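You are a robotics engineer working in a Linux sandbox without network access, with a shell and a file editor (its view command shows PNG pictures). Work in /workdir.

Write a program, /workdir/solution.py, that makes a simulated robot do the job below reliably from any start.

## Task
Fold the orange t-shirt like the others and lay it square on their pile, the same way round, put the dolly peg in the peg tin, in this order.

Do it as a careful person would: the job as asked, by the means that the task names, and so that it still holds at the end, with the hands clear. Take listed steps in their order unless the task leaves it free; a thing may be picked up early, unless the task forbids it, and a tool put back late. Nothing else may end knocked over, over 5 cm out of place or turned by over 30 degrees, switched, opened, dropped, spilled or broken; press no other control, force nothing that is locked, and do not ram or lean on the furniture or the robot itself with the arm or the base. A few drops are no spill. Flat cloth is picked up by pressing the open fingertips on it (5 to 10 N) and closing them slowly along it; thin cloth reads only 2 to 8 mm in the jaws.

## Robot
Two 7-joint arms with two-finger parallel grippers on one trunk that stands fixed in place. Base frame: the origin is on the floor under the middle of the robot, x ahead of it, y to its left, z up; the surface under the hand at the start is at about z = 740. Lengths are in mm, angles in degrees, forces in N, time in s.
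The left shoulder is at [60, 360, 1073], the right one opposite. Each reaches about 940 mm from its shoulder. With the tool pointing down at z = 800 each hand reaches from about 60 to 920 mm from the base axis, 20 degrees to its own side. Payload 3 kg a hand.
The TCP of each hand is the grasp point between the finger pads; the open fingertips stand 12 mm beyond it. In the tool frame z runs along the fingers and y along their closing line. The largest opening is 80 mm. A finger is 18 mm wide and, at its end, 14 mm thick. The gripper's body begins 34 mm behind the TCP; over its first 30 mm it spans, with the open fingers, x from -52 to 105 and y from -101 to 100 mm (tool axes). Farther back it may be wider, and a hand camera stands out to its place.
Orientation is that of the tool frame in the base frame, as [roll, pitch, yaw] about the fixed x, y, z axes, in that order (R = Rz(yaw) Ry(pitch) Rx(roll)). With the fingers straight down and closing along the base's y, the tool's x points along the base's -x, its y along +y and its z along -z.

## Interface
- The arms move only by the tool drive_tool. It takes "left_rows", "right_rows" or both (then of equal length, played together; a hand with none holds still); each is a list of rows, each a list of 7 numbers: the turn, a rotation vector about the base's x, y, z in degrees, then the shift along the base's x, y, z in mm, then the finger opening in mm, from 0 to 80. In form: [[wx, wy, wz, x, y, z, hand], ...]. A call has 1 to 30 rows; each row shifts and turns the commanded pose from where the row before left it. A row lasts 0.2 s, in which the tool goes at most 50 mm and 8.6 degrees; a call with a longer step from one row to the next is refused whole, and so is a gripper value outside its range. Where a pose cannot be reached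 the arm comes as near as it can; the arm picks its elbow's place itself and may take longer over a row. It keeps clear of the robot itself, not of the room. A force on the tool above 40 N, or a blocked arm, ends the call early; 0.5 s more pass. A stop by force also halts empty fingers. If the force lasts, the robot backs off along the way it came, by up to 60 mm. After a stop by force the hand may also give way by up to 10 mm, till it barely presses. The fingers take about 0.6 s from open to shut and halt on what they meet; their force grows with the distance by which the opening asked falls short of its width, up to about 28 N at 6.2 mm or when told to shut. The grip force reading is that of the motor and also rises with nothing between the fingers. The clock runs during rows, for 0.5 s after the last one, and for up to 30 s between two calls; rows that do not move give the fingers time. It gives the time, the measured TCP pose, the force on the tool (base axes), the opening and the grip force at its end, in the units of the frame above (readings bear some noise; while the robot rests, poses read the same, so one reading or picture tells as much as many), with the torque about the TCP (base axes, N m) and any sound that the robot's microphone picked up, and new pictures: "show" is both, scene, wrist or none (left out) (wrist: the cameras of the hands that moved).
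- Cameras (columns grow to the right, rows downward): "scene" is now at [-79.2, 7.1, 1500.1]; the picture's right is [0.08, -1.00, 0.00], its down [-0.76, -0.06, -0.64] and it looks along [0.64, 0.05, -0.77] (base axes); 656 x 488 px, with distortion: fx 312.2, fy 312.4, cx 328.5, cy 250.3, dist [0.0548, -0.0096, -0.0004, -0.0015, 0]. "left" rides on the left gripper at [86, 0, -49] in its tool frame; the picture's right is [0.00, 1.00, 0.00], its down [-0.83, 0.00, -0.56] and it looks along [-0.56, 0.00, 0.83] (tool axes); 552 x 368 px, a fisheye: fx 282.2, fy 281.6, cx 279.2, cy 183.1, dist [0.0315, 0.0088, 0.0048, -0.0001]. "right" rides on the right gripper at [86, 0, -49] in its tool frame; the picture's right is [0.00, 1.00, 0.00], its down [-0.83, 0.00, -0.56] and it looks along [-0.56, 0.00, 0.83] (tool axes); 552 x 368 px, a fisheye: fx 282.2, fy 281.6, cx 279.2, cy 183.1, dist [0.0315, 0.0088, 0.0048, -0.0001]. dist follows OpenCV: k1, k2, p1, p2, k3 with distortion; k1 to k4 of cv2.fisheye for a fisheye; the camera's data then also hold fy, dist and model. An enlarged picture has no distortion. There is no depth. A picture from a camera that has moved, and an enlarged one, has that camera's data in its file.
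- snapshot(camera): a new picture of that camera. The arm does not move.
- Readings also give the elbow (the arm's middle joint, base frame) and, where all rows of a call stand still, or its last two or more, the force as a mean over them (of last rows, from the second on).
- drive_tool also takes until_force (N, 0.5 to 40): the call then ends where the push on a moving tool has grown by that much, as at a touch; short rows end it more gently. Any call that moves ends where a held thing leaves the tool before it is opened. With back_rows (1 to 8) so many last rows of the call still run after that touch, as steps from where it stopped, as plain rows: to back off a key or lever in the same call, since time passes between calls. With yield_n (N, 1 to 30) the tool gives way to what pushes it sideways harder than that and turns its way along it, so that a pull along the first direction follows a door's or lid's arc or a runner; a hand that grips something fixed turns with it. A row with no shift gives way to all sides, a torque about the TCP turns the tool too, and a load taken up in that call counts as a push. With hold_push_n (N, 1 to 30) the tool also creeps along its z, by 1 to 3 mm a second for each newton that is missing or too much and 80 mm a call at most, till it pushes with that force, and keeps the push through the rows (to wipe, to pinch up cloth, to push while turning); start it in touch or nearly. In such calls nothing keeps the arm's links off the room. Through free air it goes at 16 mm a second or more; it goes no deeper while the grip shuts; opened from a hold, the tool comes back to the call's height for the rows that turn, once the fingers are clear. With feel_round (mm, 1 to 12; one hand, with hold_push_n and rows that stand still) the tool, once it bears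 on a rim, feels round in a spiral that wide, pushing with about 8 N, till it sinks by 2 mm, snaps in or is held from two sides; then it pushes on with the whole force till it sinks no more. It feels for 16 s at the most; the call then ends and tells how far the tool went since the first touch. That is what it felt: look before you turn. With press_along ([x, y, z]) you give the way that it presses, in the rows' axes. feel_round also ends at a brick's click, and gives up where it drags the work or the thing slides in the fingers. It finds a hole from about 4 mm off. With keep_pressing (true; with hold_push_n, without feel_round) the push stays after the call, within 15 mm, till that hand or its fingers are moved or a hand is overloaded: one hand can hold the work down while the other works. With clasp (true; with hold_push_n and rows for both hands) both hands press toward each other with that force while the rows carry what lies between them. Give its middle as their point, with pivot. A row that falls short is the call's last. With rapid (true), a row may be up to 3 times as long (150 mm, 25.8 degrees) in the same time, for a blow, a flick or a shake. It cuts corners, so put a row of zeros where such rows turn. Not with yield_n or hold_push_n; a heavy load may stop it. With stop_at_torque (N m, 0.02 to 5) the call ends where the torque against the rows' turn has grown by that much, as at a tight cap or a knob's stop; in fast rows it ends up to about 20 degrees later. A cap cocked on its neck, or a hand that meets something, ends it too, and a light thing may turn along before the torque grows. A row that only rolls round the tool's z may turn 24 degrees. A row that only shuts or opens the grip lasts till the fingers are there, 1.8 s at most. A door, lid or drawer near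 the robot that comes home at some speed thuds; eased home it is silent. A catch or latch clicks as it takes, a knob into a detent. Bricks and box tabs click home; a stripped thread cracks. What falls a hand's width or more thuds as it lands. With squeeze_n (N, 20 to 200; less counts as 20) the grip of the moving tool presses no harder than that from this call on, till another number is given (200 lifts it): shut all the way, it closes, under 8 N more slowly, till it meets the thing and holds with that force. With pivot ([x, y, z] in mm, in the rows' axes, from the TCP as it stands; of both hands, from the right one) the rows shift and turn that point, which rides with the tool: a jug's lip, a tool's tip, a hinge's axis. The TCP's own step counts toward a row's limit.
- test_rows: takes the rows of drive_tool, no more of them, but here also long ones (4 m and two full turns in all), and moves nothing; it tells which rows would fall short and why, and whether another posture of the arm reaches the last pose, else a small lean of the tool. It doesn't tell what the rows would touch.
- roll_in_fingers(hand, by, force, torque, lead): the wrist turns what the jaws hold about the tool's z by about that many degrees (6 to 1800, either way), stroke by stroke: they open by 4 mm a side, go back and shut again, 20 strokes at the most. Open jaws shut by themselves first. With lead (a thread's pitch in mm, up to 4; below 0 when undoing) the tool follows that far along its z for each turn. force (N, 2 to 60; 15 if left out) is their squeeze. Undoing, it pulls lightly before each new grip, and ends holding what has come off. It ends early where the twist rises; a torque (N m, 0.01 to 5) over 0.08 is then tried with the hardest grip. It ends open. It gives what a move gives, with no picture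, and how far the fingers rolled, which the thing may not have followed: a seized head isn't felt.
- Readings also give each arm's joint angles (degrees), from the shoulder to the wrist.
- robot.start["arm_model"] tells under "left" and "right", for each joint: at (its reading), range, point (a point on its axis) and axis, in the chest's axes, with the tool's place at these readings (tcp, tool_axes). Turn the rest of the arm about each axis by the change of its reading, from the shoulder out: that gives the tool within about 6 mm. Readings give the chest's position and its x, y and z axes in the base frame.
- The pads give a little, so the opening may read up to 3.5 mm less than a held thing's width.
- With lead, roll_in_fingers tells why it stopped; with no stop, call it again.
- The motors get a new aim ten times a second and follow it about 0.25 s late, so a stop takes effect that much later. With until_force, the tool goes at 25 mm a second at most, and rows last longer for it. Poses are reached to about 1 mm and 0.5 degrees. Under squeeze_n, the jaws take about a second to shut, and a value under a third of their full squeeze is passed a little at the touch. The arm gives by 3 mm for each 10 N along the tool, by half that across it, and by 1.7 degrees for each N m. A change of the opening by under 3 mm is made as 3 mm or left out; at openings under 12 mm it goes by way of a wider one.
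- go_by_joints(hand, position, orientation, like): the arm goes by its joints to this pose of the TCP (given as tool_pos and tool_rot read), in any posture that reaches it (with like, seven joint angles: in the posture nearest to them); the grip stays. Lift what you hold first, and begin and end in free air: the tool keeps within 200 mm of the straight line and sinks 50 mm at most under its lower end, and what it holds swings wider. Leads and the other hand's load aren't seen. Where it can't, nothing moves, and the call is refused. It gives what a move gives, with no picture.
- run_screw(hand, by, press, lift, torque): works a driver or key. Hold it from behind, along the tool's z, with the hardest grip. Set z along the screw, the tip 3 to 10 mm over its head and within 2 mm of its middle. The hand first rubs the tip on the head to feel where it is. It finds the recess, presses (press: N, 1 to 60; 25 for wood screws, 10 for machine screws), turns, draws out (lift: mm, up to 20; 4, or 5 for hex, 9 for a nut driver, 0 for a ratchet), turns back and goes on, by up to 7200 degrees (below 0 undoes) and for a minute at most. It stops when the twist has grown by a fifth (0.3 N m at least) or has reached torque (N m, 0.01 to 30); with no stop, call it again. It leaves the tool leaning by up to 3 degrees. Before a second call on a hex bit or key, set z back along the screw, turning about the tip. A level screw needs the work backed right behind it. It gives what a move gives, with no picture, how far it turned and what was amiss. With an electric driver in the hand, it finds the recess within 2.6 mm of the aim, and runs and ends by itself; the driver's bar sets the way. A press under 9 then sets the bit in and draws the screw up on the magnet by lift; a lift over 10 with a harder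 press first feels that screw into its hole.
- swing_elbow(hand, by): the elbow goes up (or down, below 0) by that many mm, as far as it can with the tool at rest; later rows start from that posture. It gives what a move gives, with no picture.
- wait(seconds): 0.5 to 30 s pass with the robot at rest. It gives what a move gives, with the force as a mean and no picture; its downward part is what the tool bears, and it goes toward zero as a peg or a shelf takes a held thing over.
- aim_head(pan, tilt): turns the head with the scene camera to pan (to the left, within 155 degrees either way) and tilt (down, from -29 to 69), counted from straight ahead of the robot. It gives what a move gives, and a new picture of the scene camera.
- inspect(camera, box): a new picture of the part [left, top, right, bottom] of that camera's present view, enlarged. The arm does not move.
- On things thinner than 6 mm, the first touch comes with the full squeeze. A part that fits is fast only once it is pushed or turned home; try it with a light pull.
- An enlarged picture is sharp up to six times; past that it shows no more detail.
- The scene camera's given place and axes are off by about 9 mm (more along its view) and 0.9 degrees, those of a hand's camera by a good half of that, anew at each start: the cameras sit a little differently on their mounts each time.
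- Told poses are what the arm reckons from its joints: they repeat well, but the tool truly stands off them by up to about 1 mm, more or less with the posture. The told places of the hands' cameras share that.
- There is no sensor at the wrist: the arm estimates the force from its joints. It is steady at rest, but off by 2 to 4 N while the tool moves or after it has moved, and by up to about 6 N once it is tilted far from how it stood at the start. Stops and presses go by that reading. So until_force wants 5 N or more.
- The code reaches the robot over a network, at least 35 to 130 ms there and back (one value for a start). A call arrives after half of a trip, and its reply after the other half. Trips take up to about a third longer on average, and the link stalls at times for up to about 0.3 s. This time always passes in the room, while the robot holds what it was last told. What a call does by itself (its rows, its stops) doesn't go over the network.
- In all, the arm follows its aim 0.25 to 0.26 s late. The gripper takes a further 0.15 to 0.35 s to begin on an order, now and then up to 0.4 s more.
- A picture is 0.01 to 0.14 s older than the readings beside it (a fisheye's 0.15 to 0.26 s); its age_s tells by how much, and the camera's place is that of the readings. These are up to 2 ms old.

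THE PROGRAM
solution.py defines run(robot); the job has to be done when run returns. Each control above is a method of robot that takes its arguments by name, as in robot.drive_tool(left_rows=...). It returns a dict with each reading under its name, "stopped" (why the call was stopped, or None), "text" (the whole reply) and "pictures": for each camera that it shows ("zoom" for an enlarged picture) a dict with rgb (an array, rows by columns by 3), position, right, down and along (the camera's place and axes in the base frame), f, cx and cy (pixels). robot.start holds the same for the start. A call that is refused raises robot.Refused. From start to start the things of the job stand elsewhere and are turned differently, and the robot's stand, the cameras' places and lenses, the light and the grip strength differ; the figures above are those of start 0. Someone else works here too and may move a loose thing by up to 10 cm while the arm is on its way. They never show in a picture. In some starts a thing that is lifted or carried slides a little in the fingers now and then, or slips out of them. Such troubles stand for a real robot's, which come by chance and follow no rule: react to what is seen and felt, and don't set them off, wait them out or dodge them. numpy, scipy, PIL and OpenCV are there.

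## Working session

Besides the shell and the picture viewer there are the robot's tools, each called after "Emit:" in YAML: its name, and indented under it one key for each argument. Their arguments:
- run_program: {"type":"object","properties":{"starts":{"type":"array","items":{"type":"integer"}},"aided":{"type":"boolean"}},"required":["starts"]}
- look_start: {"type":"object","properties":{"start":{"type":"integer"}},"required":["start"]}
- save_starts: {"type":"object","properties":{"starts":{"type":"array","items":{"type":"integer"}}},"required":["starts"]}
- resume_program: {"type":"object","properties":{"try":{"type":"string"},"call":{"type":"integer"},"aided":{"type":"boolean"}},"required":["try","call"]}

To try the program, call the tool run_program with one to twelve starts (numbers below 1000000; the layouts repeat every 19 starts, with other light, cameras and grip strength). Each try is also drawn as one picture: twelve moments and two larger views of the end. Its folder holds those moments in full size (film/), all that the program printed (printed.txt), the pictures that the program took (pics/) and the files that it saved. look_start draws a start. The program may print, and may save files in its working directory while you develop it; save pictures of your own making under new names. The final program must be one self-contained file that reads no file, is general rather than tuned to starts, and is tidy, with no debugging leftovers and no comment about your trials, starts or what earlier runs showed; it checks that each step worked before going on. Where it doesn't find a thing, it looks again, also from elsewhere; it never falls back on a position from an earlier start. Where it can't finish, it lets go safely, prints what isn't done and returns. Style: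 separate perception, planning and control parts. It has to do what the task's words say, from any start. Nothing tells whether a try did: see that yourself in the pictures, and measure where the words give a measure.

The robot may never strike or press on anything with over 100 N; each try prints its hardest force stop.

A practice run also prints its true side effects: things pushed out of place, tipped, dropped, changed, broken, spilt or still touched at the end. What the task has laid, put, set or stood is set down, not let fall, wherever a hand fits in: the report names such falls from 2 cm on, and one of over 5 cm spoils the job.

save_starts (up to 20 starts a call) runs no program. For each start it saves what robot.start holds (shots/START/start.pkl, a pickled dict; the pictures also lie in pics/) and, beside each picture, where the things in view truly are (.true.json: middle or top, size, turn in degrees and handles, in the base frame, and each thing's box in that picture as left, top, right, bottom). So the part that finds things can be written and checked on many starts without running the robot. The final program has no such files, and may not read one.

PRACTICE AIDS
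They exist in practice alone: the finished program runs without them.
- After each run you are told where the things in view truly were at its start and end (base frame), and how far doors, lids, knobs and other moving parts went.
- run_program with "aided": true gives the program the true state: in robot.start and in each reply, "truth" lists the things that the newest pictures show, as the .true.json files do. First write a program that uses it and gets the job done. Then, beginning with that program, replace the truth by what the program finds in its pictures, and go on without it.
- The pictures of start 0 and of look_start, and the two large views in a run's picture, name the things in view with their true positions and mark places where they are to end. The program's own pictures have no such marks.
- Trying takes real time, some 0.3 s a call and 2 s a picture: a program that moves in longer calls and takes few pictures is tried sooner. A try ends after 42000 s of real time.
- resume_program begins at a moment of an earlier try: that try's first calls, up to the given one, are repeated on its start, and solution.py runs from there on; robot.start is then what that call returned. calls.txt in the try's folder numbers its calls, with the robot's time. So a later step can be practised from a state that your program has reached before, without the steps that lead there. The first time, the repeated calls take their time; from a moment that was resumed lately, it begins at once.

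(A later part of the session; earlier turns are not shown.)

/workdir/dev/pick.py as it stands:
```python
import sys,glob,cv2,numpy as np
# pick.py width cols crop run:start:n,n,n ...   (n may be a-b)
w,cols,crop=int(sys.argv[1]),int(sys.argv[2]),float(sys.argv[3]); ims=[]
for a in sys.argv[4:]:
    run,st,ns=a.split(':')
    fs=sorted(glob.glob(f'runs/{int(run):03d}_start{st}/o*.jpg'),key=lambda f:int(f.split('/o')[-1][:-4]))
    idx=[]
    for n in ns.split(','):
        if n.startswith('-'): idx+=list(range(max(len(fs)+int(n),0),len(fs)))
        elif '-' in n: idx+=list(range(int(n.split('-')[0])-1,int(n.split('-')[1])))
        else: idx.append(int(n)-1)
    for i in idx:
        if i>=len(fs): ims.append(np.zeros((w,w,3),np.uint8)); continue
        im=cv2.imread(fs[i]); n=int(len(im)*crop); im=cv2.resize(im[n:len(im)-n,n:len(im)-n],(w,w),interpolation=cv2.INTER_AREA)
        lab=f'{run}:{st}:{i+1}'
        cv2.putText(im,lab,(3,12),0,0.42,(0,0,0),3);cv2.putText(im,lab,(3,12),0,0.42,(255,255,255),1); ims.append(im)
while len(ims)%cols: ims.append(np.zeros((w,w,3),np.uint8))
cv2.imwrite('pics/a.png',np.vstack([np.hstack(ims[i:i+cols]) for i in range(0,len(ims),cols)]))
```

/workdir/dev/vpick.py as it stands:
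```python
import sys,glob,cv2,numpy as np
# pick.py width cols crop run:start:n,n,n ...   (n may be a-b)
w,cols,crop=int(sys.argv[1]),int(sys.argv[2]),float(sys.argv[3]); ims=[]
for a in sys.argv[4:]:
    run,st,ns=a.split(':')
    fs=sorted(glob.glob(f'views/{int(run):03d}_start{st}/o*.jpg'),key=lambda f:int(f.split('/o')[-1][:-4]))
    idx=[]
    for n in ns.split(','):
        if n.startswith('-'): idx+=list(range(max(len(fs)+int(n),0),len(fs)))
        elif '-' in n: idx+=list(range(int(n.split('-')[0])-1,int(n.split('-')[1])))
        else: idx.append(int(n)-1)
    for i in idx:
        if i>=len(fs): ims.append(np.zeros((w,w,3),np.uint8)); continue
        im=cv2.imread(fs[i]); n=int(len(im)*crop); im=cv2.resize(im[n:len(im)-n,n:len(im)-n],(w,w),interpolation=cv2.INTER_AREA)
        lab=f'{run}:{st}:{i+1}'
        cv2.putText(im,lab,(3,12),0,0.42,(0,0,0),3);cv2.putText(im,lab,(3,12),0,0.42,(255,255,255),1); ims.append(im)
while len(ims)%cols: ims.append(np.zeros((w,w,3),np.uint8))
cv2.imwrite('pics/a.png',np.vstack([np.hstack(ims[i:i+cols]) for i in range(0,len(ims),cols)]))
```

Emit:
run_program:
  starts: [325,326,327,328,329,330,331,332,333,334]
  aided: false

```text
start 325: the program ran to its end; ended at 422 s after 208 calls; force stops 0; side effects: none; picture: runs/054_start325/film.png
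truly, at the start (base frame, mm): orange t-shirt middle [596.0, 414.0, 770.0], its own corners (two of the hem, then the upper outer ends) [[568.0, 432.0, 746.0], [557.0, 409.0, 746.0], [604.0, 325.0, 745.0], [508.0, 494.0, 745.0]], the middle of its top edge [614.0, 460.0, 745.0], 25% lying open; dolly peg middle [740.0, 235.0, 748.0], turned -168.0 degrees; peg tin top [814.0, -405.0, 744.0], turned -77.0 degrees; shallow laundry basket middle [582.0, 403.0, 765.0], turned -93.0 degrees; yellow two-by-two brick middle [466.0, 569.0, 752.0], turned 94.0 degrees; blue two-by-two brick middle [583.0, 601.0, 752.0], turned 87.0 degrees; blue two-by-four brick middle [464.0, 646.0, 752.0], turned -91.0 degrees; clear blue two-by-two brick middle [586.0, 664.0, 752.0], turned -94.0 degrees; yellow two-by-two brick middle [526.0, 721.0, 752.0], turned -92.0 degrees; yellow two-by-two brick middle [464.0, 720.0, 752.0], turned 86.0 degrees; black two-by-two brick middle [582.0, 723.0, 752.0], turned 94.0 degrees; red two-by-four brick middle [646.0, 704.0, 752.0], turned 91.0 degrees
truly, at the end (base frame, mm): orange t-shirt middle [524.0, -407.0, 795.0], its own corners (two of the hem, then the upper outer ends) [[611.0, -408.0, 790.0], [619.0, -422.0, 792.0], [507.0, -462.0, 791.0], [496.0, -340.0, 791.0]], the middle of its top edge [632.0, -403.0, 788.0], 26% lying open; dolly peg middle [815.0, -406.0, 752.0], turned -77.0 degrees; peg tin top [815.0, -405.0, 744.0], turned -77.0 degrees; yellow two-by-two brick middle [466.0, 569.0, 752.0], turned 94.0 degrees; blue two-by-four brick middle [464.0, 646.0, 752.0], turned -91.0 degrees; yellow two-by-two brick middle [464.0, 720.0, 752.0], turned 86.0 degrees; yellow two-by-two brick middle [526.0, 721.0, 752.0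], turned -92.0 degrees; blue two-by-two brick middle [583.0, 601.0, 752.0], turned 87.0 degrees; folded green t-shirt middle [544.0, -406.0, 771.0], turned -93.0 degrees; clear blue two-by-two brick middle [586.0, 664.0, 752.0], turned -94.0 degrees; black two-by-two brick middle [582.0, 723.0, 752.0], turned 94.0 degrees; folded red t-shirt middle [554.0, -405.0, 750.0], turned -95.0 degrees

start 326: the program ran to its end; ended at 1722 s after 771 calls; force stops 0; side effects: none; picture: runs/054_start326/film.png
truly, at the start (base frame, mm): orange t-shirt middle [499.0, 87.0, 770.0], its own corners (two of the hem, then the upper outer ends) [[468.0, 99.0, 746.0], [461.0, 74.0, 746.0], [523.0, 0.0, 745.0], [397.0, 148.0, 745.0]], the middle of its top edge [508.0, 134.0, 745.0], 25% lying open; dolly peg middle [774.0, 2.0, 748.0], turned -132.0 degrees; peg tin top [745.0, -639.0, 744.0], turned -110.0 degrees; shallow laundry basket middle [488.0, 73.0, 765.0], turned -82.0 degrees; blue two-by-two brick middle [483.0, 301.0, 752.0], turned 87.0 degrees; clear blue two-by-two brick middle [486.0, 364.0, 752.0], turned -94.0 degrees; red two-by-four brick middle [545.0, 404.0, 752.0], turned 91.0 degrees; yellow two-by-two brick middle [366.0, 270.0, 752.0], turned 94.0 degrees; black two-by-two brick middle [482.0, 423.0, 752.0], turned 94.0 degrees; leaflet middle [774.0, 515.0, 873.0], turned -90.0 degrees; blue two-by-four brick middle [364.0, 346.0, 752.0], turned -91.0 degrees; yellow two-by-two brick middle [426.0, 421.0, 752.0], turned -92.0 degrees
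truly, at the end (base frame, mm): orange t-shirt middle [426.0, -725.0, 796.0], its own corners (two of the hem, then the upper outer ends) [[518.0, -645.0, 789.0], [506.0, -744.0, 787.0], [436.0, -669.0, 809.0], [421.0, -754.0, 793.0]], the middle of its top edge [540.0, -707.0, 783.0], 25% lying open; dolly peg middle [745.0, -639.0, 752.0], turned -109.0 degrees; peg tin top [745.0, -639.0, 744.0], turned -110.0 degrees; folded green t-shirt middle [446.0, -724.0, 771.0], turned -87.0 degrees; grey base plate middle [451.0, 577.0, 745.0], turned 90.0 degrees; yellow two-by-two brick middle [364.0, 421.0, 752.0], turned 86.0 degrees; folded red t-shirt middle [456.0, -718.0, 750.0], turned -91.0 degrees; yellow two-by-two brick middle [426.0, 421.0, 752.0], turned -92.0 degrees; black two-by-two brick middle [482.0, 423.0, 752.0], turned 94.0 degrees; blue two-by-four brick middle [364.0, 346.0, 752.0], turned -91.0 degrees; clear blue two-by-two brick middle [486.0, 364.0, 752.0], turned -94.0 degrees; red two-by-four brick middle [545.0, 404.0, 752.0], turned 91.0 degrees
Setback: the shirt's sides are not folded in straight
Setback: the shirt is not folded neatly: something sticks out
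Setback: what was held has slipped out of the fingers
Setback: the shirt does not lie square on the pile

start 327: the program ran to its end; ended at 722 s after 326 calls; force stops 0; side effects: none; picture: runs/054_start327/film.png
truly, at the start (base frame, mm): orange t-shirt middle [424.0, 53.0, 770.0], its own corners (two of the hem, then the upper outer ends) [[396.0, 70.0, 746.0], [385.0, 47.0, 746.0], [434.0, -36.0, 745.0], [335.0, 131.0, 745.0]], the middle of its top edge [441.0, 99.0, 745.0], 25% lying open; dolly peg middle [650.0, -79.0, 748.0], turned -1.0 degrees; peg tin top [698.0, -648.0, 744.0], turned -93.0 degrees; shallow laundry basket middle [411.0, 41.0, 765.0], turned -91.0 degrees; yellow two-by-two brick middle [316.0, 220.0, 752.0], turned 94.0 degrees; blue two-by-two brick middle [433.0, 251.0, 752.0], turned 87.0 degrees; folded green t-shirt middle [401.0, -739.0, 771.0], turned -87.0 degrees; peg tin middle [698.0, -648.0, 755.0], turned -93.0 degrees; folded red t-shirt middle [412.0, -734.0, 750.0], turned -89.0 degrees; blue two-by-four brick middle [314.0, 296.0, 752.0], turned -91.0 degrees; clear blue two-by-two brick middle [436.0, 314.0, 752.0], turned -94.0 degrees
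truly, at the end (base frame, mm): orange t-shirt middle [382.0, -743.0, 795.0], its own corners (two of the hem, then the upper outer ends) [[458.0, -714.0, 791.0], [462.0, -735.0, 793.0], [365.0, -717.0, 786.0], [403.0, -737.0, 793.0]], the middle of its top edge [498.0, -731.0, 783.0], 27% lying open; dolly peg middle [700.0, -648.0, 752.0], turned -94.0 degrees; peg tin top [698.0, -648.0, 744.0], turned -93.0 degrees; folded green t-shirt middle [401.0, -741.0, 771.0], turned -87.0 degrees; grey base plate middle [401.0, 527.0, 745.0], turned 90.0 degrees; folded red t-shirt middle [412.0, -734.0, 750.0], turned -89.0 degrees; yellow two-by-two brick middle [314.0, 370.0, 752.0], turned 86.0 degrees; yellow two-by-two brick middle [376.0, 371.0, 752.0], turned -92.0 degrees; black two-by-two brick middle [432.0, 373.0, 752.0], turned 94.0 degrees; blue two-by-four brick middle [314.0, 296.0, 752.0], turned -91.0 degrees; red two-by-four brick middle [495.0, 354.0, 752.0], turned 91.0 degrees; clear blue two-by-two brick middle [436.0, 314.0, 752.0], turned -94.0 degrees
Setback: the shirt is not folded neatly: its size is wrong

start 328: the program ran to its end; ended at 378 s after 186 calls; force stops 0; side effects: none; picture: runs/054_start328/film.png
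truly, at the start (base frame, mm): orange t-shirt middle [421.0, 205.0, 770.0], its own corners (two of the hem, then the upper outer ends) [[396.0, 225.0, 746.0], [382.0, 204.0, 746.0], [420.0, 115.0, 745.0], [343.0, 293.0, 745.0]], the middle of its top edge [444.0, 248.0, 745.0], 24% lying open; dolly peg middle [602.0, 137.0, 748.0], turned -119.0 degrees; peg tin top [629.0, -454.0, 744.0], turned -100.0 degrees; shallow laundry basket middle [407.0, 195.0, 765.0], turned -99.0 degrees; blue two-by-two brick middle [433.0, 451.0, 752.0], turned 87.0 degrees; yellow two-by-two brick middle [316.0, 420.0, 752.0], turned 94.0 degrees; clear blue two-by-two brick middle [436.0, 514.0, 752.0], turned -94.0 degrees; blue two-by-four brick middle [314.0, 496.0, 752.0], turned -91.0 degrees; red two-by-four brick middle [495.0, 554.0, 752.0], turned 91.0 degrees; peg tin middle [629.0, -454.0, 755.0], turned -100.0 degrees; black two-by-two brick middle [432.0, 573.0, 752.0], turned 94.0 degrees; yellow two-by-two brick middle [376.0, 571.0, 752.0], turned -92.0 degrees; yellow two-by-two brick middle [314.0, 570.0, 752.0], turned 86.0 degrees
truly, at the end (base frame, mm): orange t-shirt middle [383.0, -562.0, 798.0], its own corners (two of the hem, then the upper outer ends) [[476.0, -543.0, 791.0], [461.0, -626.0, 791.0], [352.0, -569.0, 786.0], [371.0, -520.0, 800.0]], the middle of its top edge [497.0, -556.0, 783.0], 24% lying open; dolly peg middle [632.0, -449.0, 752.0], turned -99.0 degrees; peg tin top [629.0, -454.0, 744.0], turned -100.0 degrees; folded green t-shirt middle [399.0, -563.0, 771.0], turned -92.0 degrees; yellow two-by-two brick middle [314.0, 570.0, 752.0], turned 86.0 degrees; yellow two-by-two brick middle [376.0, 571.0, 752.0], turned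 -92.0 degrees; blue two-by-four brick middle [314.0, 496.0, 752.0], turned -91.0 degrees; folded red t-shirt middle [409.0, -562.0, 750.0], turned -95.0 degrees; black two-by-two brick middle [432.0, 573.0, 752.0], turned 94.0 degrees; clear blue two-by-two brick middle [436.0, 514.0, 752.0], turned -94.0 degrees; grey base plate middle [401.0, 727.0, 745.0], turned 90.0 degrees; yellow two-by-two brick middle [316.0, 420.0, 752.0], turned 94.0 degrees; blue two-by-two brick middle [433.0, 451.0, 752.0], turned 87.0 degrees; red two-by-four brick middle [495.0, 554.0, 752.0], turned 91.0 degrees

start 329: the program ran to its end; ended at 2240 s after 986 calls; force stops 1, the hardest at 62 N; side effects: none; picture: runs/054_start329/film.png
truly, at the start (base frame, mm): orange t-shirt middle [565.0, 412.0, 770.0], its own corners (two of the hem, then the upper outer ends) [[535.0, 426.0, 746.0], [527.0, 402.0, 746.0], [585.0, 324.0, 745.0], [468.0, 479.0, 745.0]], the middle of its top edge [577.0, 459.0, 745.0], 25% lying open; dolly peg middle [760.0, 419.0, 748.0], turned 105.0 degrees; peg tin top [856.0, -358.0, 744.0], turned -79.0 degrees; yellow two-by-two brick middle [464.0, 720.0, 752.0], turned 86.0 degrees; blue two-by-four brick middle [464.0, 646.0, 752.0], turned -91.0 degrees; yellow two-by-two brick middle [466.0, 569.0, 752.0], turned 94.0 degrees; yellow two-by-two brick middle [526.0, 721.0, 752.0], turned -92.0 degrees; black two-by-two brick middle [582.0, 723.0, 752.0], turned 94.0 degrees; clear blue two-by-two brick middle [586.0, 664.0, 752.0], turned -94.0 degrees; grey base plate middle [551.0, 877.0, 745.0], turned 90.0 degrees; blue two-by-two brick middle [583.0, 601.0, 752.0], turned 87.0 degrees
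truly, at the end (base frame, mm): orange t-shirt middle [525.0, -400.0, 795.0], its own corners (two of the hem, then the upper outer ends) [[600.0, -407.0, 791.0], [614.0, -429.0, 789.0], [534.0, -427.0, 789.0], [502.0, -399.0, 788.0]], the middle of its top edge [644.0, -384.0, 784.0], 26% lying open; dolly peg middle [858.0, -356.0, 752.0], turned 102.0 degrees; peg tin top [856.0, -358.0, 744.0], turned -79.0 degrees; yellow two-by-two brick middle [466.0, 569.0, 752.0], turned 94.0 degrees; blue two-by-four brick middle [464.0, 646.0, 752.0], turned -91.0 degrees; yellow two-by-two brick middle [464.0, 720.0, 752.0], turned 86.0 degrees; yellow two-by-two brick middle [526.0, 721.0, 752.0], turned -92.0 degrees; blue two-by-two brick middle [583.0, 601.0, 752.0], turned 87.0 degrees; folded green t-shirt middle [540.0, -403.0, 771.0], turned -88.0 degrees; clear blue two-by-two brick middle [586.0, 664.0, 752.0], turned -94.0 degrees; black two-by-two brick middle [582.0, 723.0, 752.0], turned 94.0 degrees; folded red t-shirt middle [551.0, -397.0, 750.0], turned -90.0 degrees; shallow laundry basket middle [553.0, 399.0, 765.0], turned -85.0 degrees
Setback: stopped in row 1 (left hand): the arm was blocked (forearm on the other arm); the commanded pose is now the measured one
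Setback: stopped in row 8 (right hand): the force on the tool passed its limit at 62 N (the readings are from after the stop); the commanded pose is now the measured one
Setback: the shirt's shoulders could not be pinched
Setback: the shirt is not folded neatly: its size is wrong
Setback: the shirt is not folded neatly: its size is wrong
Setback: the shirt is not folded neatly: its size is wrong
Setback: stopped in row 6 (left hand): the arm was blocked (arm near the other arm); the commanded pose is now the measured one
Setback: stopped in row 6 (left hand): the arm was blocked (arm near the other arm); the commanded pose is now the measured one
Setback: the shirt's shoulders could not be pinched
Setback: the shirt is not folded neatly: its size is wrong
Setback: the dolly peg is not in sight
Setback: the dolly peg is not in sight
Setback: the dolly peg is not in sight
Setback: the dolly peg is not in sight
Setback: the dolly peg is not in sight
Setback: the dolly peg is not in sight
Setback: the dolly peg is not in sight
Setback: the dolly peg is not in sight
Setback: the dolly peg is not in sight
Setback: the dolly peg is not in sight

start 330: the program ran to its end; ended at 764 s after 357 calls; force stops 0; side effects: none; picture: runs/054_start330/film.png
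truly, at the start (base frame, mm): orange t-shirt middle [542.0, 218.0, 770.0], its own corners (two of the hem, then the upper outer ends) [[512.0, 230.0, 746.0], [504.0, 205.0, 746.0], [566.0, 131.0, 745.0], [441.0, 280.0, 745.0]], the middle of its top edge [552.0, 265.0, 745.0], 25% lying open; dolly peg middle [803.0, 255.0, 748.0], turned -41.0 degrees; peg tin top [763.0, -512.0, 744.0], turned -63.0 degrees; shallow laundry basket middle [531.0, 204.0, 765.0], turned -82.0 degrees; yellow two-by-two brick middle [416.0, 419.0, 752.0], turned 94.0 degrees; blue two-by-two brick middle [533.0, 451.0, 752.0], turned 87.0 degrees; clear blue two-by-two brick middle [536.0, 514.0, 752.0], turned -94.0 degrees; blue two-by-four brick middle [414.0, 496.0, 752.0], turned -91.0 degrees; folded green t-shirt middle [495.0, -549.0, 771.0], turned -85.0 degrees
truly, at the end (base frame, mm): orange t-shirt middle [473.0, -555.0, 795.0], its own corners (two of the hem, then the upper outer ends) [[547.0, -526.0, 791.0], [534.0, -558.0, 787.0], [487.0, -528.0, 810.0], [494.0, -526.0, 791.0]], the middle of its top edge [591.0, -546.0, 783.0], 26% lying open; dolly peg middle [764.0, -513.0, 752.0], turned -63.0 degrees; peg tin top [763.0, -512.0, 744.0], turned -63.0 degrees; yellow two-by-two brick middle [414.0, 570.0, 752.0], turned 86.0 degrees; blue two-by-four brick middle [414.0, 496.0, 752.0], turned -91.0 degrees; folded green t-shirt middle [495.0, -549.0, 771.0], turned -85.0 degrees; yellow two-by-two brick middle [476.0, 571.0, 752.0], turned -92.0 degrees; folded red t-shirt middle [507.0, -541.0, 750.0], turned -88.0 degrees; yellow two-by-two brick middle [416.0, 419.0, 752.0], turned 94.0 degrees; black two-by-two brick middle [532.0, 573.0, 752.0],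 turned 94.0 degrees; grey base plate middle [501.0, 727.0, 745.0], turned 90.0 degrees; clear blue two-by-two brick middle [536.0, 514.0, 752.0], turned -94.0 degrees; blue two-by-two brick middle [533.0, 451.0, 752.0], turned 87.0 degrees; red two-by-four brick middle [596.0, 554.0, 752.0], turned 91.0 degrees
Setback: the shirt is not folded neatly: its collar is not in the middle

start 331: the program ran to its end; ended at 1555 s after 704 calls; force stops 0; side effects: none; picture: runs/054_start331/film.png
truly, at the start (base frame, mm): orange t-shirt middle [494.0, 347.0, 770.0], its own corners (two of the hem, then the upper outer ends) [[461.0, 349.0, 746.0], [462.0, 323.0, 746.0], [545.0, 273.0, 745.0], [378.0, 373.0, 745.0]], the middle of its top edge [487.0, 395.0, 745.0], 25% lying open; dolly peg middle [754.0, 283.0, 748.0], turned -119.0 degrees; peg tin top [770.0, -360.0, 744.0], turned -61.0 degrees; shallow laundry basket middle [488.0, 330.0, 765.0], turned -63.0 degrees; blue two-by-two brick middle [483.0, 601.0, 752.0], turned 87.0 degrees; yellow two-by-two brick middle [366.0, 569.0, 752.0], turned 94.0 degrees; clear blue two-by-two brick middle [486.0, 664.0, 752.0], turned -94.0 degrees; red two-by-four brick middle [546.0, 704.0, 752.0], turned 91.0 degrees; blue two-by-four brick middle [364.0, 646.0, 752.0], turned -91.0 degrees; black two-by-two brick middle [482.0, 723.0, 752.0], turned 94.0 degrees; yellow two-by-two brick middle [426.0, 721.0, 752.0], turned -92.0 degrees; yellow two-by-two brick middle [364.0, 720.0, 752.0], turned 86.0 degrees; folded green t-shirt middle [446.0, -371.0, 771.0], turned -90.0 degrees
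truly, at the end (base frame, mm): orange t-shirt middle [430.0, -383.0, 796.0], its own corners (two of the hem, then the upper outer ends) [[496.0, -378.0, 789.0], [508.0, -406.0, 790.0], [436.0, -380.0, 786.0], [457.0, -416.0, 795.0]], the middle of its top edge [538.0, -382.0, 784.0], 25% lying open; dolly peg middle [770.0, -361.0, 752.0], turned -60.0 degrees; peg tin top [770.0, -360.0, 744.0], turned -61.0 degrees; yellow two-by-two brick middle [366.0, 569.0, 752.0], turned 94.0 degrees; blue two-by-four brick middle [364.0, 646.0, 752.0], turned -91.0 degrees; yellow two-by-two brick middle [364.0, 720.0, 752.0], turned 86.0 degrees; yellow two-by-two brick middle [426.0, 721.0, 752.0], turned -92.0 degrees; blue two-by-two brick middle [483.0, 601.0, 752.0], turned 87.0 degrees; clear blue two-by-two brick middle [486.0, 664.0, 752.0], turned -94.0 degrees; black two-by-two brick middle [482.0, 723.0, 752.0], turned 94.0 degrees; folded green t-shirt middle [447.0, -384.0, 771.0], turned -87.0 degrees; red two-by-four brick middle [546.0, 704.0, 752.0], turned 91.0 degrees; folded red t-shirt middle [456.0, -371.0, 750.0], turned -92.0 degrees; grey base plate middle [451.0, 877.0, 745.0], turned 90.0 degrees
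Setback: the shirt is not folded neatly: its size is wrong
Setback: the shirt is not folded neatly: its size is wrong
Setback: what was held has slipped out of the fingers
Setback: what was held has slipped out of the fingers

start 332: the program ran to its end; ended at 409 s after 203 calls; force stops 0; side effects: none; picture: runs/054_start332/film.png
truly, at the start (base frame, mm): orange t-shirt middle [500.0, 490.0, 770.0], its own corners (two of the hem, then the upper outer ends) [[467.0, 490.0, 746.0], [469.0, 464.0, 746.0], [553.0, 417.0, 745.0], [383.0, 512.0, 745.0]], the middle of its top edge [492.0, 537.0, 745.0], 25% lying open; dolly peg middle [718.0, 358.0, 748.0], turned 101.0 degrees; peg tin top [659.0, -276.0, 744.0], turned -54.0 degrees; shallow laundry basket middle [494.0, 472.0, 765.0], turned -61.0 degrees; yellow two-by-two brick middle [316.0, 669.0, 752.0], turned 94.0 degrees; folded green t-shirt middle [393.0, -287.0, 771.0], turned -91.0 degrees; blue two-by-two brick middle [433.0, 701.0, 752.0], turned 87.0 degrees; folded red t-shirt middle [403.0, -285.0, 750.0], turned -94.0 degrees; peg tin middle [659.0, -276.0, 755.0], turned -54.0 degrees; blue two-by-four brick middle [314.0, 746.0, 752.0], turned -91.0 degrees
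truly, at the end (base frame, mm): orange t-shirt middle [367.0, -290.0, 796.0], its own corners (two of the hem, then the upper outer ends) [[446.0, -284.0, 790.0], [446.0, -309.0, 790.0], [344.0, -303.0, 791.0], [367.0, -292.0, 803.0]], the middle of its top edge [488.0, -298.0, 783.0], 24% lying open; dolly peg middle [659.0, -278.0, 752.0], turned 126.0 degrees; peg tin top [659.0, -276.0, 744.0], turned -54.0 degrees; yellow two-by-two brick middle [316.0, 669.0, 752.0], turned 94.0 degrees; blue two-by-four brick middle [314.0, 746.0, 752.0], turned -91.0 degrees; blue two-by-two brick middle [433.0, 701.0, 752.0], turned 87.0 degrees; clear blue two-by-two brick middle [436.0, 764.0, 752.0], turned -94.0 degrees; yellow two-by-two brick middle [314.0, 820.0, 752.0], turned 86.0 degrees; shallow laundry basket middle [494.0, 472.0, 765.0], turned -61.0 degrees; yellow two-by-two brick middle [376.0, 821.0, 752.0], turned -92.0 degrees; black two-by-two brick middle [432.0, 823.0, 752.0], turned 94.0 degrees; red two-by-four brick middle [496.0, 804.0, 752.0], turned 91.0 degrees; folded green t-shirt middle [393.0, -287.0, 771.0], turned -91.0 degrees

start 333: the program ran to its end; ended at 1215 s after 559 calls; force stops 0; side effects: none; picture: runs/054_start333/film.png
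truly, at the start (base frame, mm): orange t-shirt middle [567.0, 354.0, 770.0], its own corners (two of the hem, then the upper outer ends) [[537.0, 368.0, 746.0], [529.0, 343.0, 746.0], [588.0, 266.0, 745.0], [469.0, 420.0, 745.0]], the middle of its top edge [578.0, 401.0, 745.0], 25% lying open; dolly peg middle [760.0, 307.0, 748.0], turned 47.0 degrees; peg tin top [864.0, -400.0, 744.0], turned -108.0 degrees; shallow laundry basket middle [555.0, 341.0, 765.0], turned -84.0 degrees; yellow two-by-two brick middle [466.0, 569.0, 752.0], turned 94.0 degrees; blue two-by-two brick middle [583.0, 601.0, 752.0], turned 87.0 degrees; blue two-by-four brick middle [464.0, 646.0, 752.0], turned -91.0 degrees; clear blue two-by-two brick middle [586.0, 664.0, 752.0], turned -94.0 degrees; red two-by-four brick middle [646.0, 704.0, 752.0], turned 91.0 degrees; yellow two-by-two brick middle [526.0, 721.0, 752.0], turned -92.0 degrees; black two-by-two brick middle [582.0, 723.0, 752.0], turned 94.0 degrees; yellow two-by-two brick middle [464.0, 720.0, 752.0], turned 86.0 degrees
truly, at the end (base frame, mm): orange t-shirt middle [516.0, -411.0, 795.0], its own corners (two of the hem, then the upper outer ends) [[611.0, -375.0, 783.0], [603.0, -440.0, 791.0], [479.0, -442.0, 787.0], [519.0, -356.0, 795.0]], the middle of its top edge [630.0, -406.0, 783.0], 27% lying open; dolly peg middle [858.0, -396.0, 752.0], turned 72.0 degrees; peg tin top [857.0, -398.0, 744.0], turned -108.0 degrees; yellow two-by-two brick middle [466.0, 569.0, 752.0], turned 94.0 degrees; blue two-by-four brick middle [464.0, 646.0, 752.0], turned -91.0 degrees; yellow two-by-two brick middle [464.0, 720.0, 752.0], turned 86.0 degrees; yellow two-by-two brick middle [526.0, 721.0, 752.0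], turned -92.0 degrees; folded green t-shirt middle [541.0, -422.0, 771.0], turned -85.0 degrees; blue two-by-two brick middle [583.0, 601.0, 752.0], turned 87.0 degrees; clear blue two-by-two brick middle [586.0, 664.0, 752.0], turned -94.0 degrees; black two-by-two brick middle [582.0, 723.0, 752.0], turned 94.0 degrees; folded red t-shirt middle [550.0, -410.0, 750.0], turned -91.0 degrees
Setback: the shirt is not folded neatly: its collar is not in the middle
Setback: the shirt is not folded neatly: its collar is not in the middle
Setback: the shirt is not folded neatly: it is not smooth

start 334: the program ran to its end; ended at 447 s after 207 calls; force stops 0; side effects: none; picture: runs/054_start334/film.png
truly, at the start (base frame, mm): orange t-shirt middle [555.0, 470.0, 770.0], its own corners (two of the hem, then the upper outer ends) [[532.0, 493.0, 746.0], [516.0, 473.0, 746.0], [545.0, 380.0, 745.0], [485.0, 566.0, 745.0]], the middle of its top edge [582.0, 511.0, 745.0], 25% lying open; dolly peg middle [762.0, 455.0, 748.0], turned -142.0 degrees; peg tin top [744.0, -221.0, 744.0], turned -90.0 degrees; shallow laundry basket middle [540.0, 461.0, 765.0], turned -104.0 degrees; yellow two-by-two brick middle [366.0, 670.0, 752.0], turned 94.0 degrees; blue two-by-two brick middle [483.0, 701.0, 752.0], turned 87.0 degrees; blue two-by-four brick middle [364.0, 746.0, 752.0], turned -91.0 degrees; clear blue two-by-two brick middle [486.0, 764.0, 752.0], turned -94.0 degrees; yellow two-by-two brick middle [426.0, 821.0, 752.0], turned -92.0 degrees; yellow two-by-two brick middle [364.0, 821.0, 752.0], turned 86.0 degrees; black two-by-two brick middle [482.0, 823.0, 752.0], turned 94.0 degrees; red two-by-four brick middle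 [545.0, 804.0, 752.0], turned 91.0 degrees; folded green t-shirt middle [448.0, -298.0, 771.0], turned -85.0 degrees; folded red t-shirt middle [460.0, -291.0, 750.0], turned -88.0 degrees; peg tin middle [744.0, -221.0, 755.0], turned -90.0 degrees
truly, at the end (base frame, mm): orange t-shirt middle [431.0, -297.0, 796.0], its own corners (two of the hem, then the upper outer ends) [[498.0, -287.0, 790.0], [513.0, -307.0, 795.0], [407.0, -326.0, 790.0], [420.0, -308.0, 806.0]], the middle of its top edge [544.0, -303.0, 783.0], 25% lying open; dolly peg middle [744.0, -222.0, 752.0], turned -90.0 degrees; peg tin top [744.0, -221.0, 744.0], turned -90.0 degrees; yellow two-by-two brick middle [366.0, 670.0, 752.0], turned 94.0 degrees; blue two-by-four brick middle [364.0, 746.0, 752.0], turned -91.0 degrees; blue two-by-two brick middle [483.0, 701.0, 752.0], turned 87.0 degrees; yellow two-by-two brick middle [364.0, 821.0, 752.0], turned 86.0 degrees; clear blue two-by-two brick middle [486.0, 764.0, 752.0], turned -94.0 degrees; yellow two-by-two brick middle [426.0, 821.0, 752.0], turned -92.0 degrees; shallow laundry basket middle [540.0, 461.0, 765.0], turned -104.0 degrees; black two-by-two brick middle [482.0, 823.0, 752.0], turned 94.0 degrees; folded green t-shirt middle [448.0, -298.0, 771.0], turned -85.0 degrees; red two-by-four brick middle [545.0, 804.0, 752.0], turned 91.0 degrees
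```

```bash
cd /workdir; cat dev/final.py; cat dev/tidy.py | head -80
```

```text
# measures the last view on the pile against the true place of the pile's top shirt (229 x 189)
exec(open('/workdir/dev/mock.py').read())
run=sys.argv[1]; TRUE=eval(sys.argv[2])
for s,(x,y,a,nx,ny) in TRUE.items():
    d=f'../views/{run}_start{s}'; L=[l for l in open(f'/workdir/runs/{d}/log.txt') if 'ONPILE' in l][-1]; n=int(L.split()[1])
    c=Cloth(sight_of(d,n)); F=Frame(np.array([x,y],float),a+90); o=F.from_table(c.outline); sl=Slab(c.outline,F.angle)
    P(s,n,'size off',R(sl.size-(229,189)),'edges off',R(o.min(0)+(114.5,94.5)),R(o.max(0)-(114.5,94.5)),'turn %.0f'%wrap(sl.frame.angle-F.angle),'bulge %.0f'%sl.bulge(),'true neck',R(F.from_table((nx,ny))))
# rebuild top views and fold measures from the pictures of a run without hooks -> /workdir/views/RUN_startN/
exec(open('/workdir/dev/mock.py').read())
import json
def pic(f):
    p=json.load(open(f)); p['rgb']=cv2.imread(f[:-4]+'png')[...,::-1]
    axes=Rotation.from_matrix(np.column_stack([p['right'],p['down'],p['along']])@CAMERA_AXES).as_matrix(); up=-axes[:,2]
    pose=make_pose((0,0),0,0,unit(heading(up))*heading((up[2],length(up[:2])))); pose[3]=-heading(tool_axes(pose).T@axes[:,0])
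    return p,pose
for d in sorted(glob.glob(f'/workdir/runs/{sys.argv[1]}_*'))[int(sys.argv[2])::2]:
    o='/workdir/views/'+os.path.basename(d); os.makedirs(o,exist_ok=True); out=open(o+'/log.txt','w')
    M={};Tn={};sights=[]
    for h in HANDS:
        shots=[pic(f) for f in sorted(glob.glob(f'{d}/pics/0??_{h}.json'))[1:6]]; M[h]=find_mount(shots)
        vs=[View(p,q,M[h]) for p,q in shots]; Tn[h]=find_table_tint(vs); sights+=[(vars(v),Tn[h]) for v in vs]
    pickle.dump(sights,open(o+'/survey.pkl','wb'))
    calls=[l.split() for l in open(d+'/calls.txt') if 'inspect' in l]; pile=None
    for n,f in enumerate(sorted(glob.glob(d+'/pics/*_zoom.json'),key=lambda f:int(os.path.basename(f).split('_')[0])),1):
        p,q=pic(f); H=p['position'][2]-TABLE; H=min((520,440,420,400,380,150),key=lambda x:abs(x-H))
        h='left' if H==420 or H<=400 and p['position'][1]>100 else 'right'; v=View(p,q,M[h])
        r=v.axes@np.r_[(np.array(v.rgb.shape[1::-1])/2-v.centre)/v.focal,1]; point=(v.origin+r*(TABLE-v.origin[2])/r[2])[:2]
        z,rad={520:(TABLE+6,310),440:(TABLE+14,200),420:(TABLE+8,280),400:(TABLE+50,200),380:(TABLE+15,190),150:(TIN_RIM,130)}[H]
        if H==440 and (pile is None or length(point-pile.frame.origin)<60): z=PILE_TOP+14 if pile else PILE_TOP-4; point=pile.frame.origin if pile else point
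        s=Sight(v,Tn[h],Grid(point-1.2*rad,point+1.2*rad,1.),z); im=s.rgb.copy(); t=''
        if H==440:
            if pile is None: pile=sl=Slab(find_blob(s.green,s.grid,(25e3,7e4),'p')).collar_first(); t='PILE %s %.1f %s'%(R(pile.frame.origin),pile.frame.angle,R(pile.size))
            elif z>PILE_TOP and s.green.sum()>2e4: t='pile'; sl=None
            else:
                c=Cloth(s); sl=Slab(c.outline,pile.frame.angle+10)
                t='%s %s full %.3f bulge %.0f neckline %s creased %.3f off %s %.1f edge %.0f'%('ONPILE' if z>PILE_TOP else 'FOLD',R(sl.size),sl.fullness,sl.bulge(),R(sl.frame.from_table(find_neckline(c,sl))),creased_share(c,sl),R(pile.frame.from_table(sl.frame.origin)),wrap(sl.frame.angle-pile.frame.angle),edge_offset(sl,pile))
            if sl: cv2.polylines(im,[np.round(s.grid.cells(sl.frame.corners(sl.size))).astype(np.int32)],True,(255,255,255),1)
        P('LOOK',n,'call',calls[n-1][0],'t',calls[n-1][1],'H',H,t,file=out,flush=True)
        cv2.imwrite(o+'/o%02d.jpg'%n,im.transpose(1,0,2)[::-1,::-1,::-1])
        pickle.dump(dict(view=vars(v),tint=Tn[h],point=point,radius=rad,z=z,truth=None),open(o+'/o%02d.pkl'%n,'wb'))
```

```bash
cd /workdir; (python dev/tidy.py 054 0 & python dev/tidy.py 054 1; wait) 2>&1 | tail -30; grep -H "FOLD\|ONPILE" views/054_start*/log.txt | sed 's/views.054_start//; s/.log.txt//' | cut -c1-220
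```

```text
325:LOOK 11 call 138 t 286.6 H 440 FOLD [212, 181] full 0.879 bulge 5 neckline [51, 16] creased 0.018 off [161, 411] 2.0 edge 416
325:LOOK 13 call 149 t 306.4 H 440 FOLD [211, 181] full 0.885 bulge 6 neckline [49, 6] creased 0.039 off [3, 282] 0.2 edge 283
325:LOOK 14 call 161 t 327.5 H 440 ONPILE [210, 185] full 0.907 bulge 4 neckline [52, 6] creased 0.008 off [-4, -2] 2.6 edge 11
325:LOOK 15 call 169 t 340.0 H 440 ONPILE [214, 184] full 0.908 bulge 3 neckline [50, 4] creased 0.042 off [-6, -1] -0.4 edge 8
326:LOOK 19 call 215 t 465.7 H 440 FOLD [219, 185] full 0.822 bulge 13 neckline [58, 4] creased 0.011 off [214, 416] 19.7 edge 454
326:LOOK 21 call 226 t 485.4 H 440 FOLD [218, 184] full 0.842 bulge 14 neckline [60, 4] creased 0.000 off [4, 278] 0.2 edge 281
326:LOOK 39 call 441 t 964.0 H 440 FOLD [218, 199] full 0.864 bulge 10 neckline [58, 2] creased 0.004 off [214, 426] 12.5 edge 458
326:LOOK 41 call 452 t 983.0 H 440 FOLD [223, 195] full 0.858 bulge 6 neckline [52, -10] creased 0.000 off [3, 282] 2.5 edge 295
326:LOOK 42 call 464 t 1003.9 H 440 ONPILE [211, 199] full 0.904 bulge 3 neckline [55, -12] creased 0.000 off [1, 14] 3.6 edge 32
326:LOOK 43 call 472 t 1017.2 H 440 ONPILE [218, 204] full 0.880 bulge 5 neckline [56, -14] creased 0.000 off [-2, 13] 4.9 edge 36
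326:LOOK 63 call 716 t 1619.4 H 440 FOLD [220, 179] full 0.866 bulge 7 neckline [57, 0] creased 0.005 off [211, 465] 26.3 edge 522
326:LOOK 65 call 727 t 1639.8 H 440 FOLD [225, 177] full 0.858 bulge 6 neckline [59, -2] creased 0.005 off [0, 277] 1.7 edge 281
326:LOOK 66 call 739 t 1660.6 H 440 ONPILE [222, 181] full 0.857 bulge 9 neckline [58, 6] creased 0.000 off [1, -4] 1.0 edge 8
326:LOOK 67 call 747 t 1673.8 H 440 ONPILE [224, 181] full 0.870 bulge 5 neckline [59, 2] creased 0.001 off [-1, -4] 1.9 edge 9
327:LOOK 11 call 129 t 289.1 H 440 FOLD [217, 211] full 0.842 bulge 7 neckline [54, 12] creased 0.000 off [204, 434] 14.9 edge 476
327:LOOK 24 call 273 t 628.8 H 440 FOLD [215, 180] full 0.880 bulge 5 neckline [52, 10] creased 0.002 off [230, 399] 10.7 edge 419
327:LOOK 26 call 284 t 648.1 H 440 FOLD [214, 179] full 0.890 bulge 5 neckline [54, 6] creased 0.004 off [2, 280] 0.6 edge 282
327:LOOK 27 call 296 t 668.8 H 440 ONPILE [212, 191] full 0.906 bulge 8 neckline [53, -6] creased 0.000 off [-3, 1] 6.5 edge 19
327:LOOK 28 call 304 t 680.5 H 440 ONPILE [215, 187] full 0.913 bulge 5 neckline [55, -8] creased 0.000 off [-7, 1] 4.4 edge 15
328:LOOK 11 call 132 t 277.1 H 440 FOLD [219, 175] full 0.887 bulge 6 neckline [55, 4] creased 0.021 off [227, 445] 17.0 edge 483
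328:LOOK 13 call 143 t 297.7 H 440 FOLD [223, 174] full 0.871 bulge 6 neckline [60, 8] creased 0.061 off [2, 282] 0.3 edge 285
328:LOOK 14 call 155 t 321.0 H 440 ONPILE [219, 179] full 0.865 bulge 8 neckline [62, 8] creased 0.006 off [3, -2] -1.0 edge 5
328:LOOK 15 call 163 t 332.5 H 440 ONPILE [218, 179] full 0.881 bulge 5 neckline [62, 6] creased 0.015 off [2, -1] -2.3 edge 6
329:LOOK 20 call 270 t 638.7 H 440 FOLD [215, 205] full 0.887 bulge 4 neckline [46, 4] creased 0.003 off [216, 408] -9.5 edge 438
329:LOOK 31 call 393 t 921.9 H 440 FOLD [212, 203] full 0.856 bulge 11 neckline [63, 2] creased 0.000 off [199, 386] 3.5 edge 405
329:LOOK 40 call 497 t 1170.7 H 440 FOLD [229, 194] full 0.858 bulge 8 neckline [60, 2] creased 0.036 off [255, 378] 7.1 edge 400
329:LOOK 42 call 508 t 1192.5 H 440 FOLD [227, 195] full 0.847 bulge 9 neckline [63, -2] creased 0.027 off [-1, 279] 2.5 edge 292
329:LOOK 43 call 520 t 1213.9 H 440 ONPILE [213, 212] full 0.859 bulge 10 neckline [61, -4] creased 0.030 off [-2, 4] 3.6 edge 27
329:LOOK 44 call 528 t 1227.1 H 440 ONPILE [221, 212] full 0.850 bulge 10 neckline [63, -4] creased 0.000 off [-7, 4] 1.0 edge 22
329:LOOK 63 call 764 t 1782.4 H 440 FOLD [224, 201] full 0.852 bulge 11 neckline [59, 4] creased 0.055 off [227, 367] 3.2 edge 384
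329:LOOK 73 call 883 t 2064.3 H 440 FOLD [216, 182] full 0.905 bulge 3 neckline [59, 14] creased 0.014 off [209, 398] -4.7 edge 408
329:LOOK 75 call 894 t 2085.2 H 440 FOLD [221, 182] full 0.876 bulge 2 neckline [56, 16] creased 0.028 off [4, 281] -1.6 edge 285
329:LOOK 76 call 906 t 2106.7 H 440 ONPILE [229, 185] full 0.860 bulge 5 neckline [53, 14] creased 0.000 off [6, 7] 0.3 edge 13
329:LOOK 77 call 914 t 2119.6 H 440 ONPILE [229, 184] full 0.879 bulge 4 neckline [54, 12] creased 0.000 off [2, 5] 0.3 edge 8
330:LOOK 11 call 132 t 285.7 H 440 FOLD [213, 191] full 0.903 bulge 8 neckline [61, 24] creased 0.044 off [229, 405] 5.5 edge 421
330:LOOK 13 call 143 t 304.7 H 440 FOLD [216, 190] full 0.904 bulge 7 neckline [59, 22] creased 0.028 off [6, 282] 1.0 edge 289
330:LOOK 26 call 289 t 643.1 H 440 FOLD [240, 179] full 0.856 bulge 7 neckline [69, 6] creased 0.001 off [248, 409] 12.2 edge 436
330:LOOK 28 call 300 t 662.1 H 440 FOLD [237, 178] full 0.871 bulge 6 neckline [71, 4] creased 0.000 off [3, 281] -0.0 edge 282
330:LOOK 29 call 312 t 687.2 H 440 ONPILE [228, 179] full 0.870 bulge 10 neckline [73, 0] creased 0.000 off [-2, -8] 3.2 edge 15
330:LOOK 30 call 320 t 699.4 H 440 ONPILE [232, 174] full 0.904 bulge 3 neckline [73, -2] creased 0.000 off [-8, -6] 0.2 edge 16
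331:LOOK 13 call 158 t 343.4 H 440 FOLD [217, 205] full 0.832 bulge 10 neckline [56, 18] creased 0.010 off [205, 408] 23.0 edge 456
331:LOOK 32 call 382 t 872.6 H 440 FOLD [227, 183] full 0.903 bulge 6 neckline [62, 0] creased 0.073 off [208, 438] 27.6 edge 498
331:LOOK 34 call 393 t 893.8 H 440 FOLD [225, 181] full 0.913 bulge 4 neckline [64, 0] creased 0.046 off [6, 281] 0.2 edge 283
331:LOOK 35 call 405 t 915.3 H 440 ONPILE [211, 214] full 0.835 bulge 14 neckline [59, -10] creased 0.021 off [5, 20] -2.8 edge 44
331:LOOK 36 call 413 t 927.5 H 440 ONPILE [211, 221] full 0.853 bulge 9 neckline [57, -10] creased 0.025 off [-1, 18] -2.9 edge 44
331:LOOK 54 call 623 t 1399.9 H 440 FOLD [224, 181] full 0.888 bulge 4 neckline [61, 6] creased 0.022 off [211, 407] 26.0 edge 464
331:LOOK 56 call 634 t 1421.3 H 440 FOLD [223, 179] full 0.895 bulge 3 neckline [61, 4] creased 0.004 off [-5, 267] 3.3 edge 274
331:LOOK 57 call 646 t 1446.7 H 440 ONPILE [224, 187] full 0.831 bulge 13 neckline [61, 0] creased 0.008 off [1, -8] 0.7 edge 14
331:LOOK 58 call 654 t 1459.8 H 440 ONPILE [224, 183] full 0.866 bulge 6 neckline [57, -4] creased 0.000 off [-4, -12] -3.1 edge 21
332:LOOK 11 call 133 t 285.5 H 440 FOLD [230, 173] full 0.894 bulge 4 neckline [58, 12] creased 0.000 off [201, 353] -9.9 edge 376
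332:LOOK 13 call 144 t 304.8 H 440 FOLD [229, 172] full 0.900 bulge 2 neckline [58, 12] creased 0.000 off [4, 280] -0.9 edge 284
332:LOOK 14 call 156 t 325.6 H 440 ONPILE [229, 172] full 0.845 bulge 11 neckline [58, 4] creased 0.000 off [-1, -2] -1.5 edge 11
332:LOOK 15 call 164 t 337.1 H 440 ONPILE [223, 171] full 0.888 bulge 8 neckline [56, -6] creased 0.000 off [-9, -2] -3.3 edge 18
333:LOOK 11 call 135 t 297.5 H 440 FOLD [226, 173] full 0.870 bulge 6 neckline [54, 24] creased 0.018 off [201, 375] 1.4 edge 381
333:LOOK 13 call 146 t 316.6 H 440 FOLD [226, 170] full 0.869 bulge 5 neckline [52, 22] creased 0.012 off [4, 284] -0.7 edge 289
333:LOOK 22 call 250 t 548.5 H 440 FOLD [228, 187] full 0.865 bulge 7 neckline [57, 22] creased 0.001 off [211, 350] -3.7 edge 361
333:LOOK 24 call 261 t 568.1 H 440 FOLD [228, 186] full 0.862 bulge 6 neckline [61, 22] creased 0.004 off [5, 283] 0.0 edge 287
333:LOOK 33 call 364 t 804.6 H 440 FOLD [218, 192] full 0.841 bulge 6 neckline [56, 20] creased 0.050 off [208, 346] 2.6 edge 358
333:LOOK 35 call 375 t 823.6 H 440 FOLD [222, 193] full 0.849 bulge 6 neckline [56, 16] creased 0.104 off [7, 283] -1.0 edge 292
333:LOOK 45 call 489 t 1081.0 H 440 FOLD [231, 184] full 0.851 bulge 9 neckline [56, 6] creased 0.000 off [233, 350] -9.3 edge 370
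333:LOOK 47 call 500 t 1101.6 H 440 FOLD [227, 184] full 0.859 bulge 9 neckline [61, 4] creased 0.007 off [3, 282] 0.4 edge 286
333:LOOK 48 call 512 t 1123.1 H 440 ONPILE [229, 192] full 0.851 bulge 9 neckline [57, -8] creased 0.000 off [-1, 4] 6.7 edge 23
333:LOOK 49 call 520 t 1135.9 H 440 ONPILE [234, 190] full 0.848 bulge 7 neckline [60, -8] creased 0.000 off [-4, 1] 5.6 edge 21
334:LOOK 11 call 137 t 313.0 H 440 FOLD [227, 168] full 0.891 bulge 5 neckline [61, 2] creased 0.040 off [224, 380] -7.8 edge 401
334:LOOK 13 call 148 t 334.2 H 440 FOLD [228, 169] full 0.886 bulge 5 neckline [59, 2] creased 0.049 off [1, 281] -1.2 edge 288
334:LOOK 14 call 160 t 356.3 H 440 ONPILE [223, 175] full 0.873 bulge 7 neckline [61, -14] creased 0.010 off [1, 6] -4.1 edge 16
334:LOOK 15 call 168 t 369.3 H 440 ONPILE [224, 174] full 0.903 bulge 3 neckline [61, -16] creased 0.000 off [-2, 5] -4.3 edge 16
```

```bash
cd /workdir; python dev/final.py 054 "{325:(544,-406,-93,632,-403),326:(446,-724,-87,540,-707),327:(401,-741,-87,498,-731),328:(399,-563,-92,497,-556),329:(540,-403,-88,644,-384),330:(495,-549,-85,591,-546),331:(447,-384,-87,538,-382),332:(393,-287,-91,488,-298),333:(541,-422,-85,630,-406),334:(448,-298,-85,544,-303)}"; python dev/vpick.py 360 5 0.16 054:325:15 054:326:67 054:327:28 054:328:15 054:329:77 054:330:30 054:331:58 054:332:15 054:333:49 054:334:15; grep -h PILE views/054_start*/log.txt | grep -v ONPILE
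```

```text
325 15 size off [-15, -5] edges off [-1, 0] [-15, -4] turn 1 bulge 3 true neck [88, 8]
326 67 size off [-5, -8] edges off [-2, 2] [-6, -7] turn 1 bulge 5 true neck [95, 12]
327 28 size off [-14, -2] edges off [0, 1] [-12, 8] turn 5 bulge 5 true neck [97, 5]
328 15 size off [-11, -10] edges off [5, 5] [-4, -7] turn -2 bulge 5 true neck [98, 10]
329 77 size off [0, -5] edges off [-1, 8] [1, 4] turn 2 bulge 4 true neck [105, 15]
330 30 size off [3, -15] edges off [-9, 3] [-5, -13] turn 1 bulge 3 true neck [96, -5]
331 58 size off [-5, -6] edges off [0, 5] [-13, 1] turn -5 bulge 6 true neck [91, -3]
332 15 size off [-6, -18] edges off [-7, 9] [-16, -12] turn -2 bulge 8 true neck [95, -9]
333 49 size off [5, 1] edges off [-7, 7] [-8, 6] turn 3 bulge 7 true neck [90, 8]
334 15 size off [-5, -15] edges off [0, 12] [-5, 1] turn -4 bulge 3 true neck [95, -13]
LOOK 1 call 19 t 36.1 H 440 PILE [542, -407] 358.0 [217, 179]
LOOK 1 call 19 t 36.6 H 440 PILE [443, -722] 2.4 [215, 177]
LOOK 1 call 19 t 37.9 H 440 PILE [399, -739] 4.0 [216, 178]
LOOK 1 call 19 t 36.3 H 440 PILE [396, -561] 358.4 [217, 179]
LOOK 1 call 20 t 39.8 H 440 PILE [538, -402] 3.2 [217, 179]
LOOK 1 call 19 t 36.0 H 440 PILE [494, -547] 6.2 [217, 179]
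LOOK 1 call 20 t 37.4 H 440 PILE [444, -372] 1.3 [216, 178]
LOOK 1 call 19 t 37.4 H 440 PILE [390, -288] 359.8 [215, 177]
LOOK 1 call 20 t 36.1 H 440 PILE [536, -414] 2.3 [217, 179]
LOOK 1 call 20 t 39.2 H 440 PILE [445, -299] 5.7 [216, 178]
```

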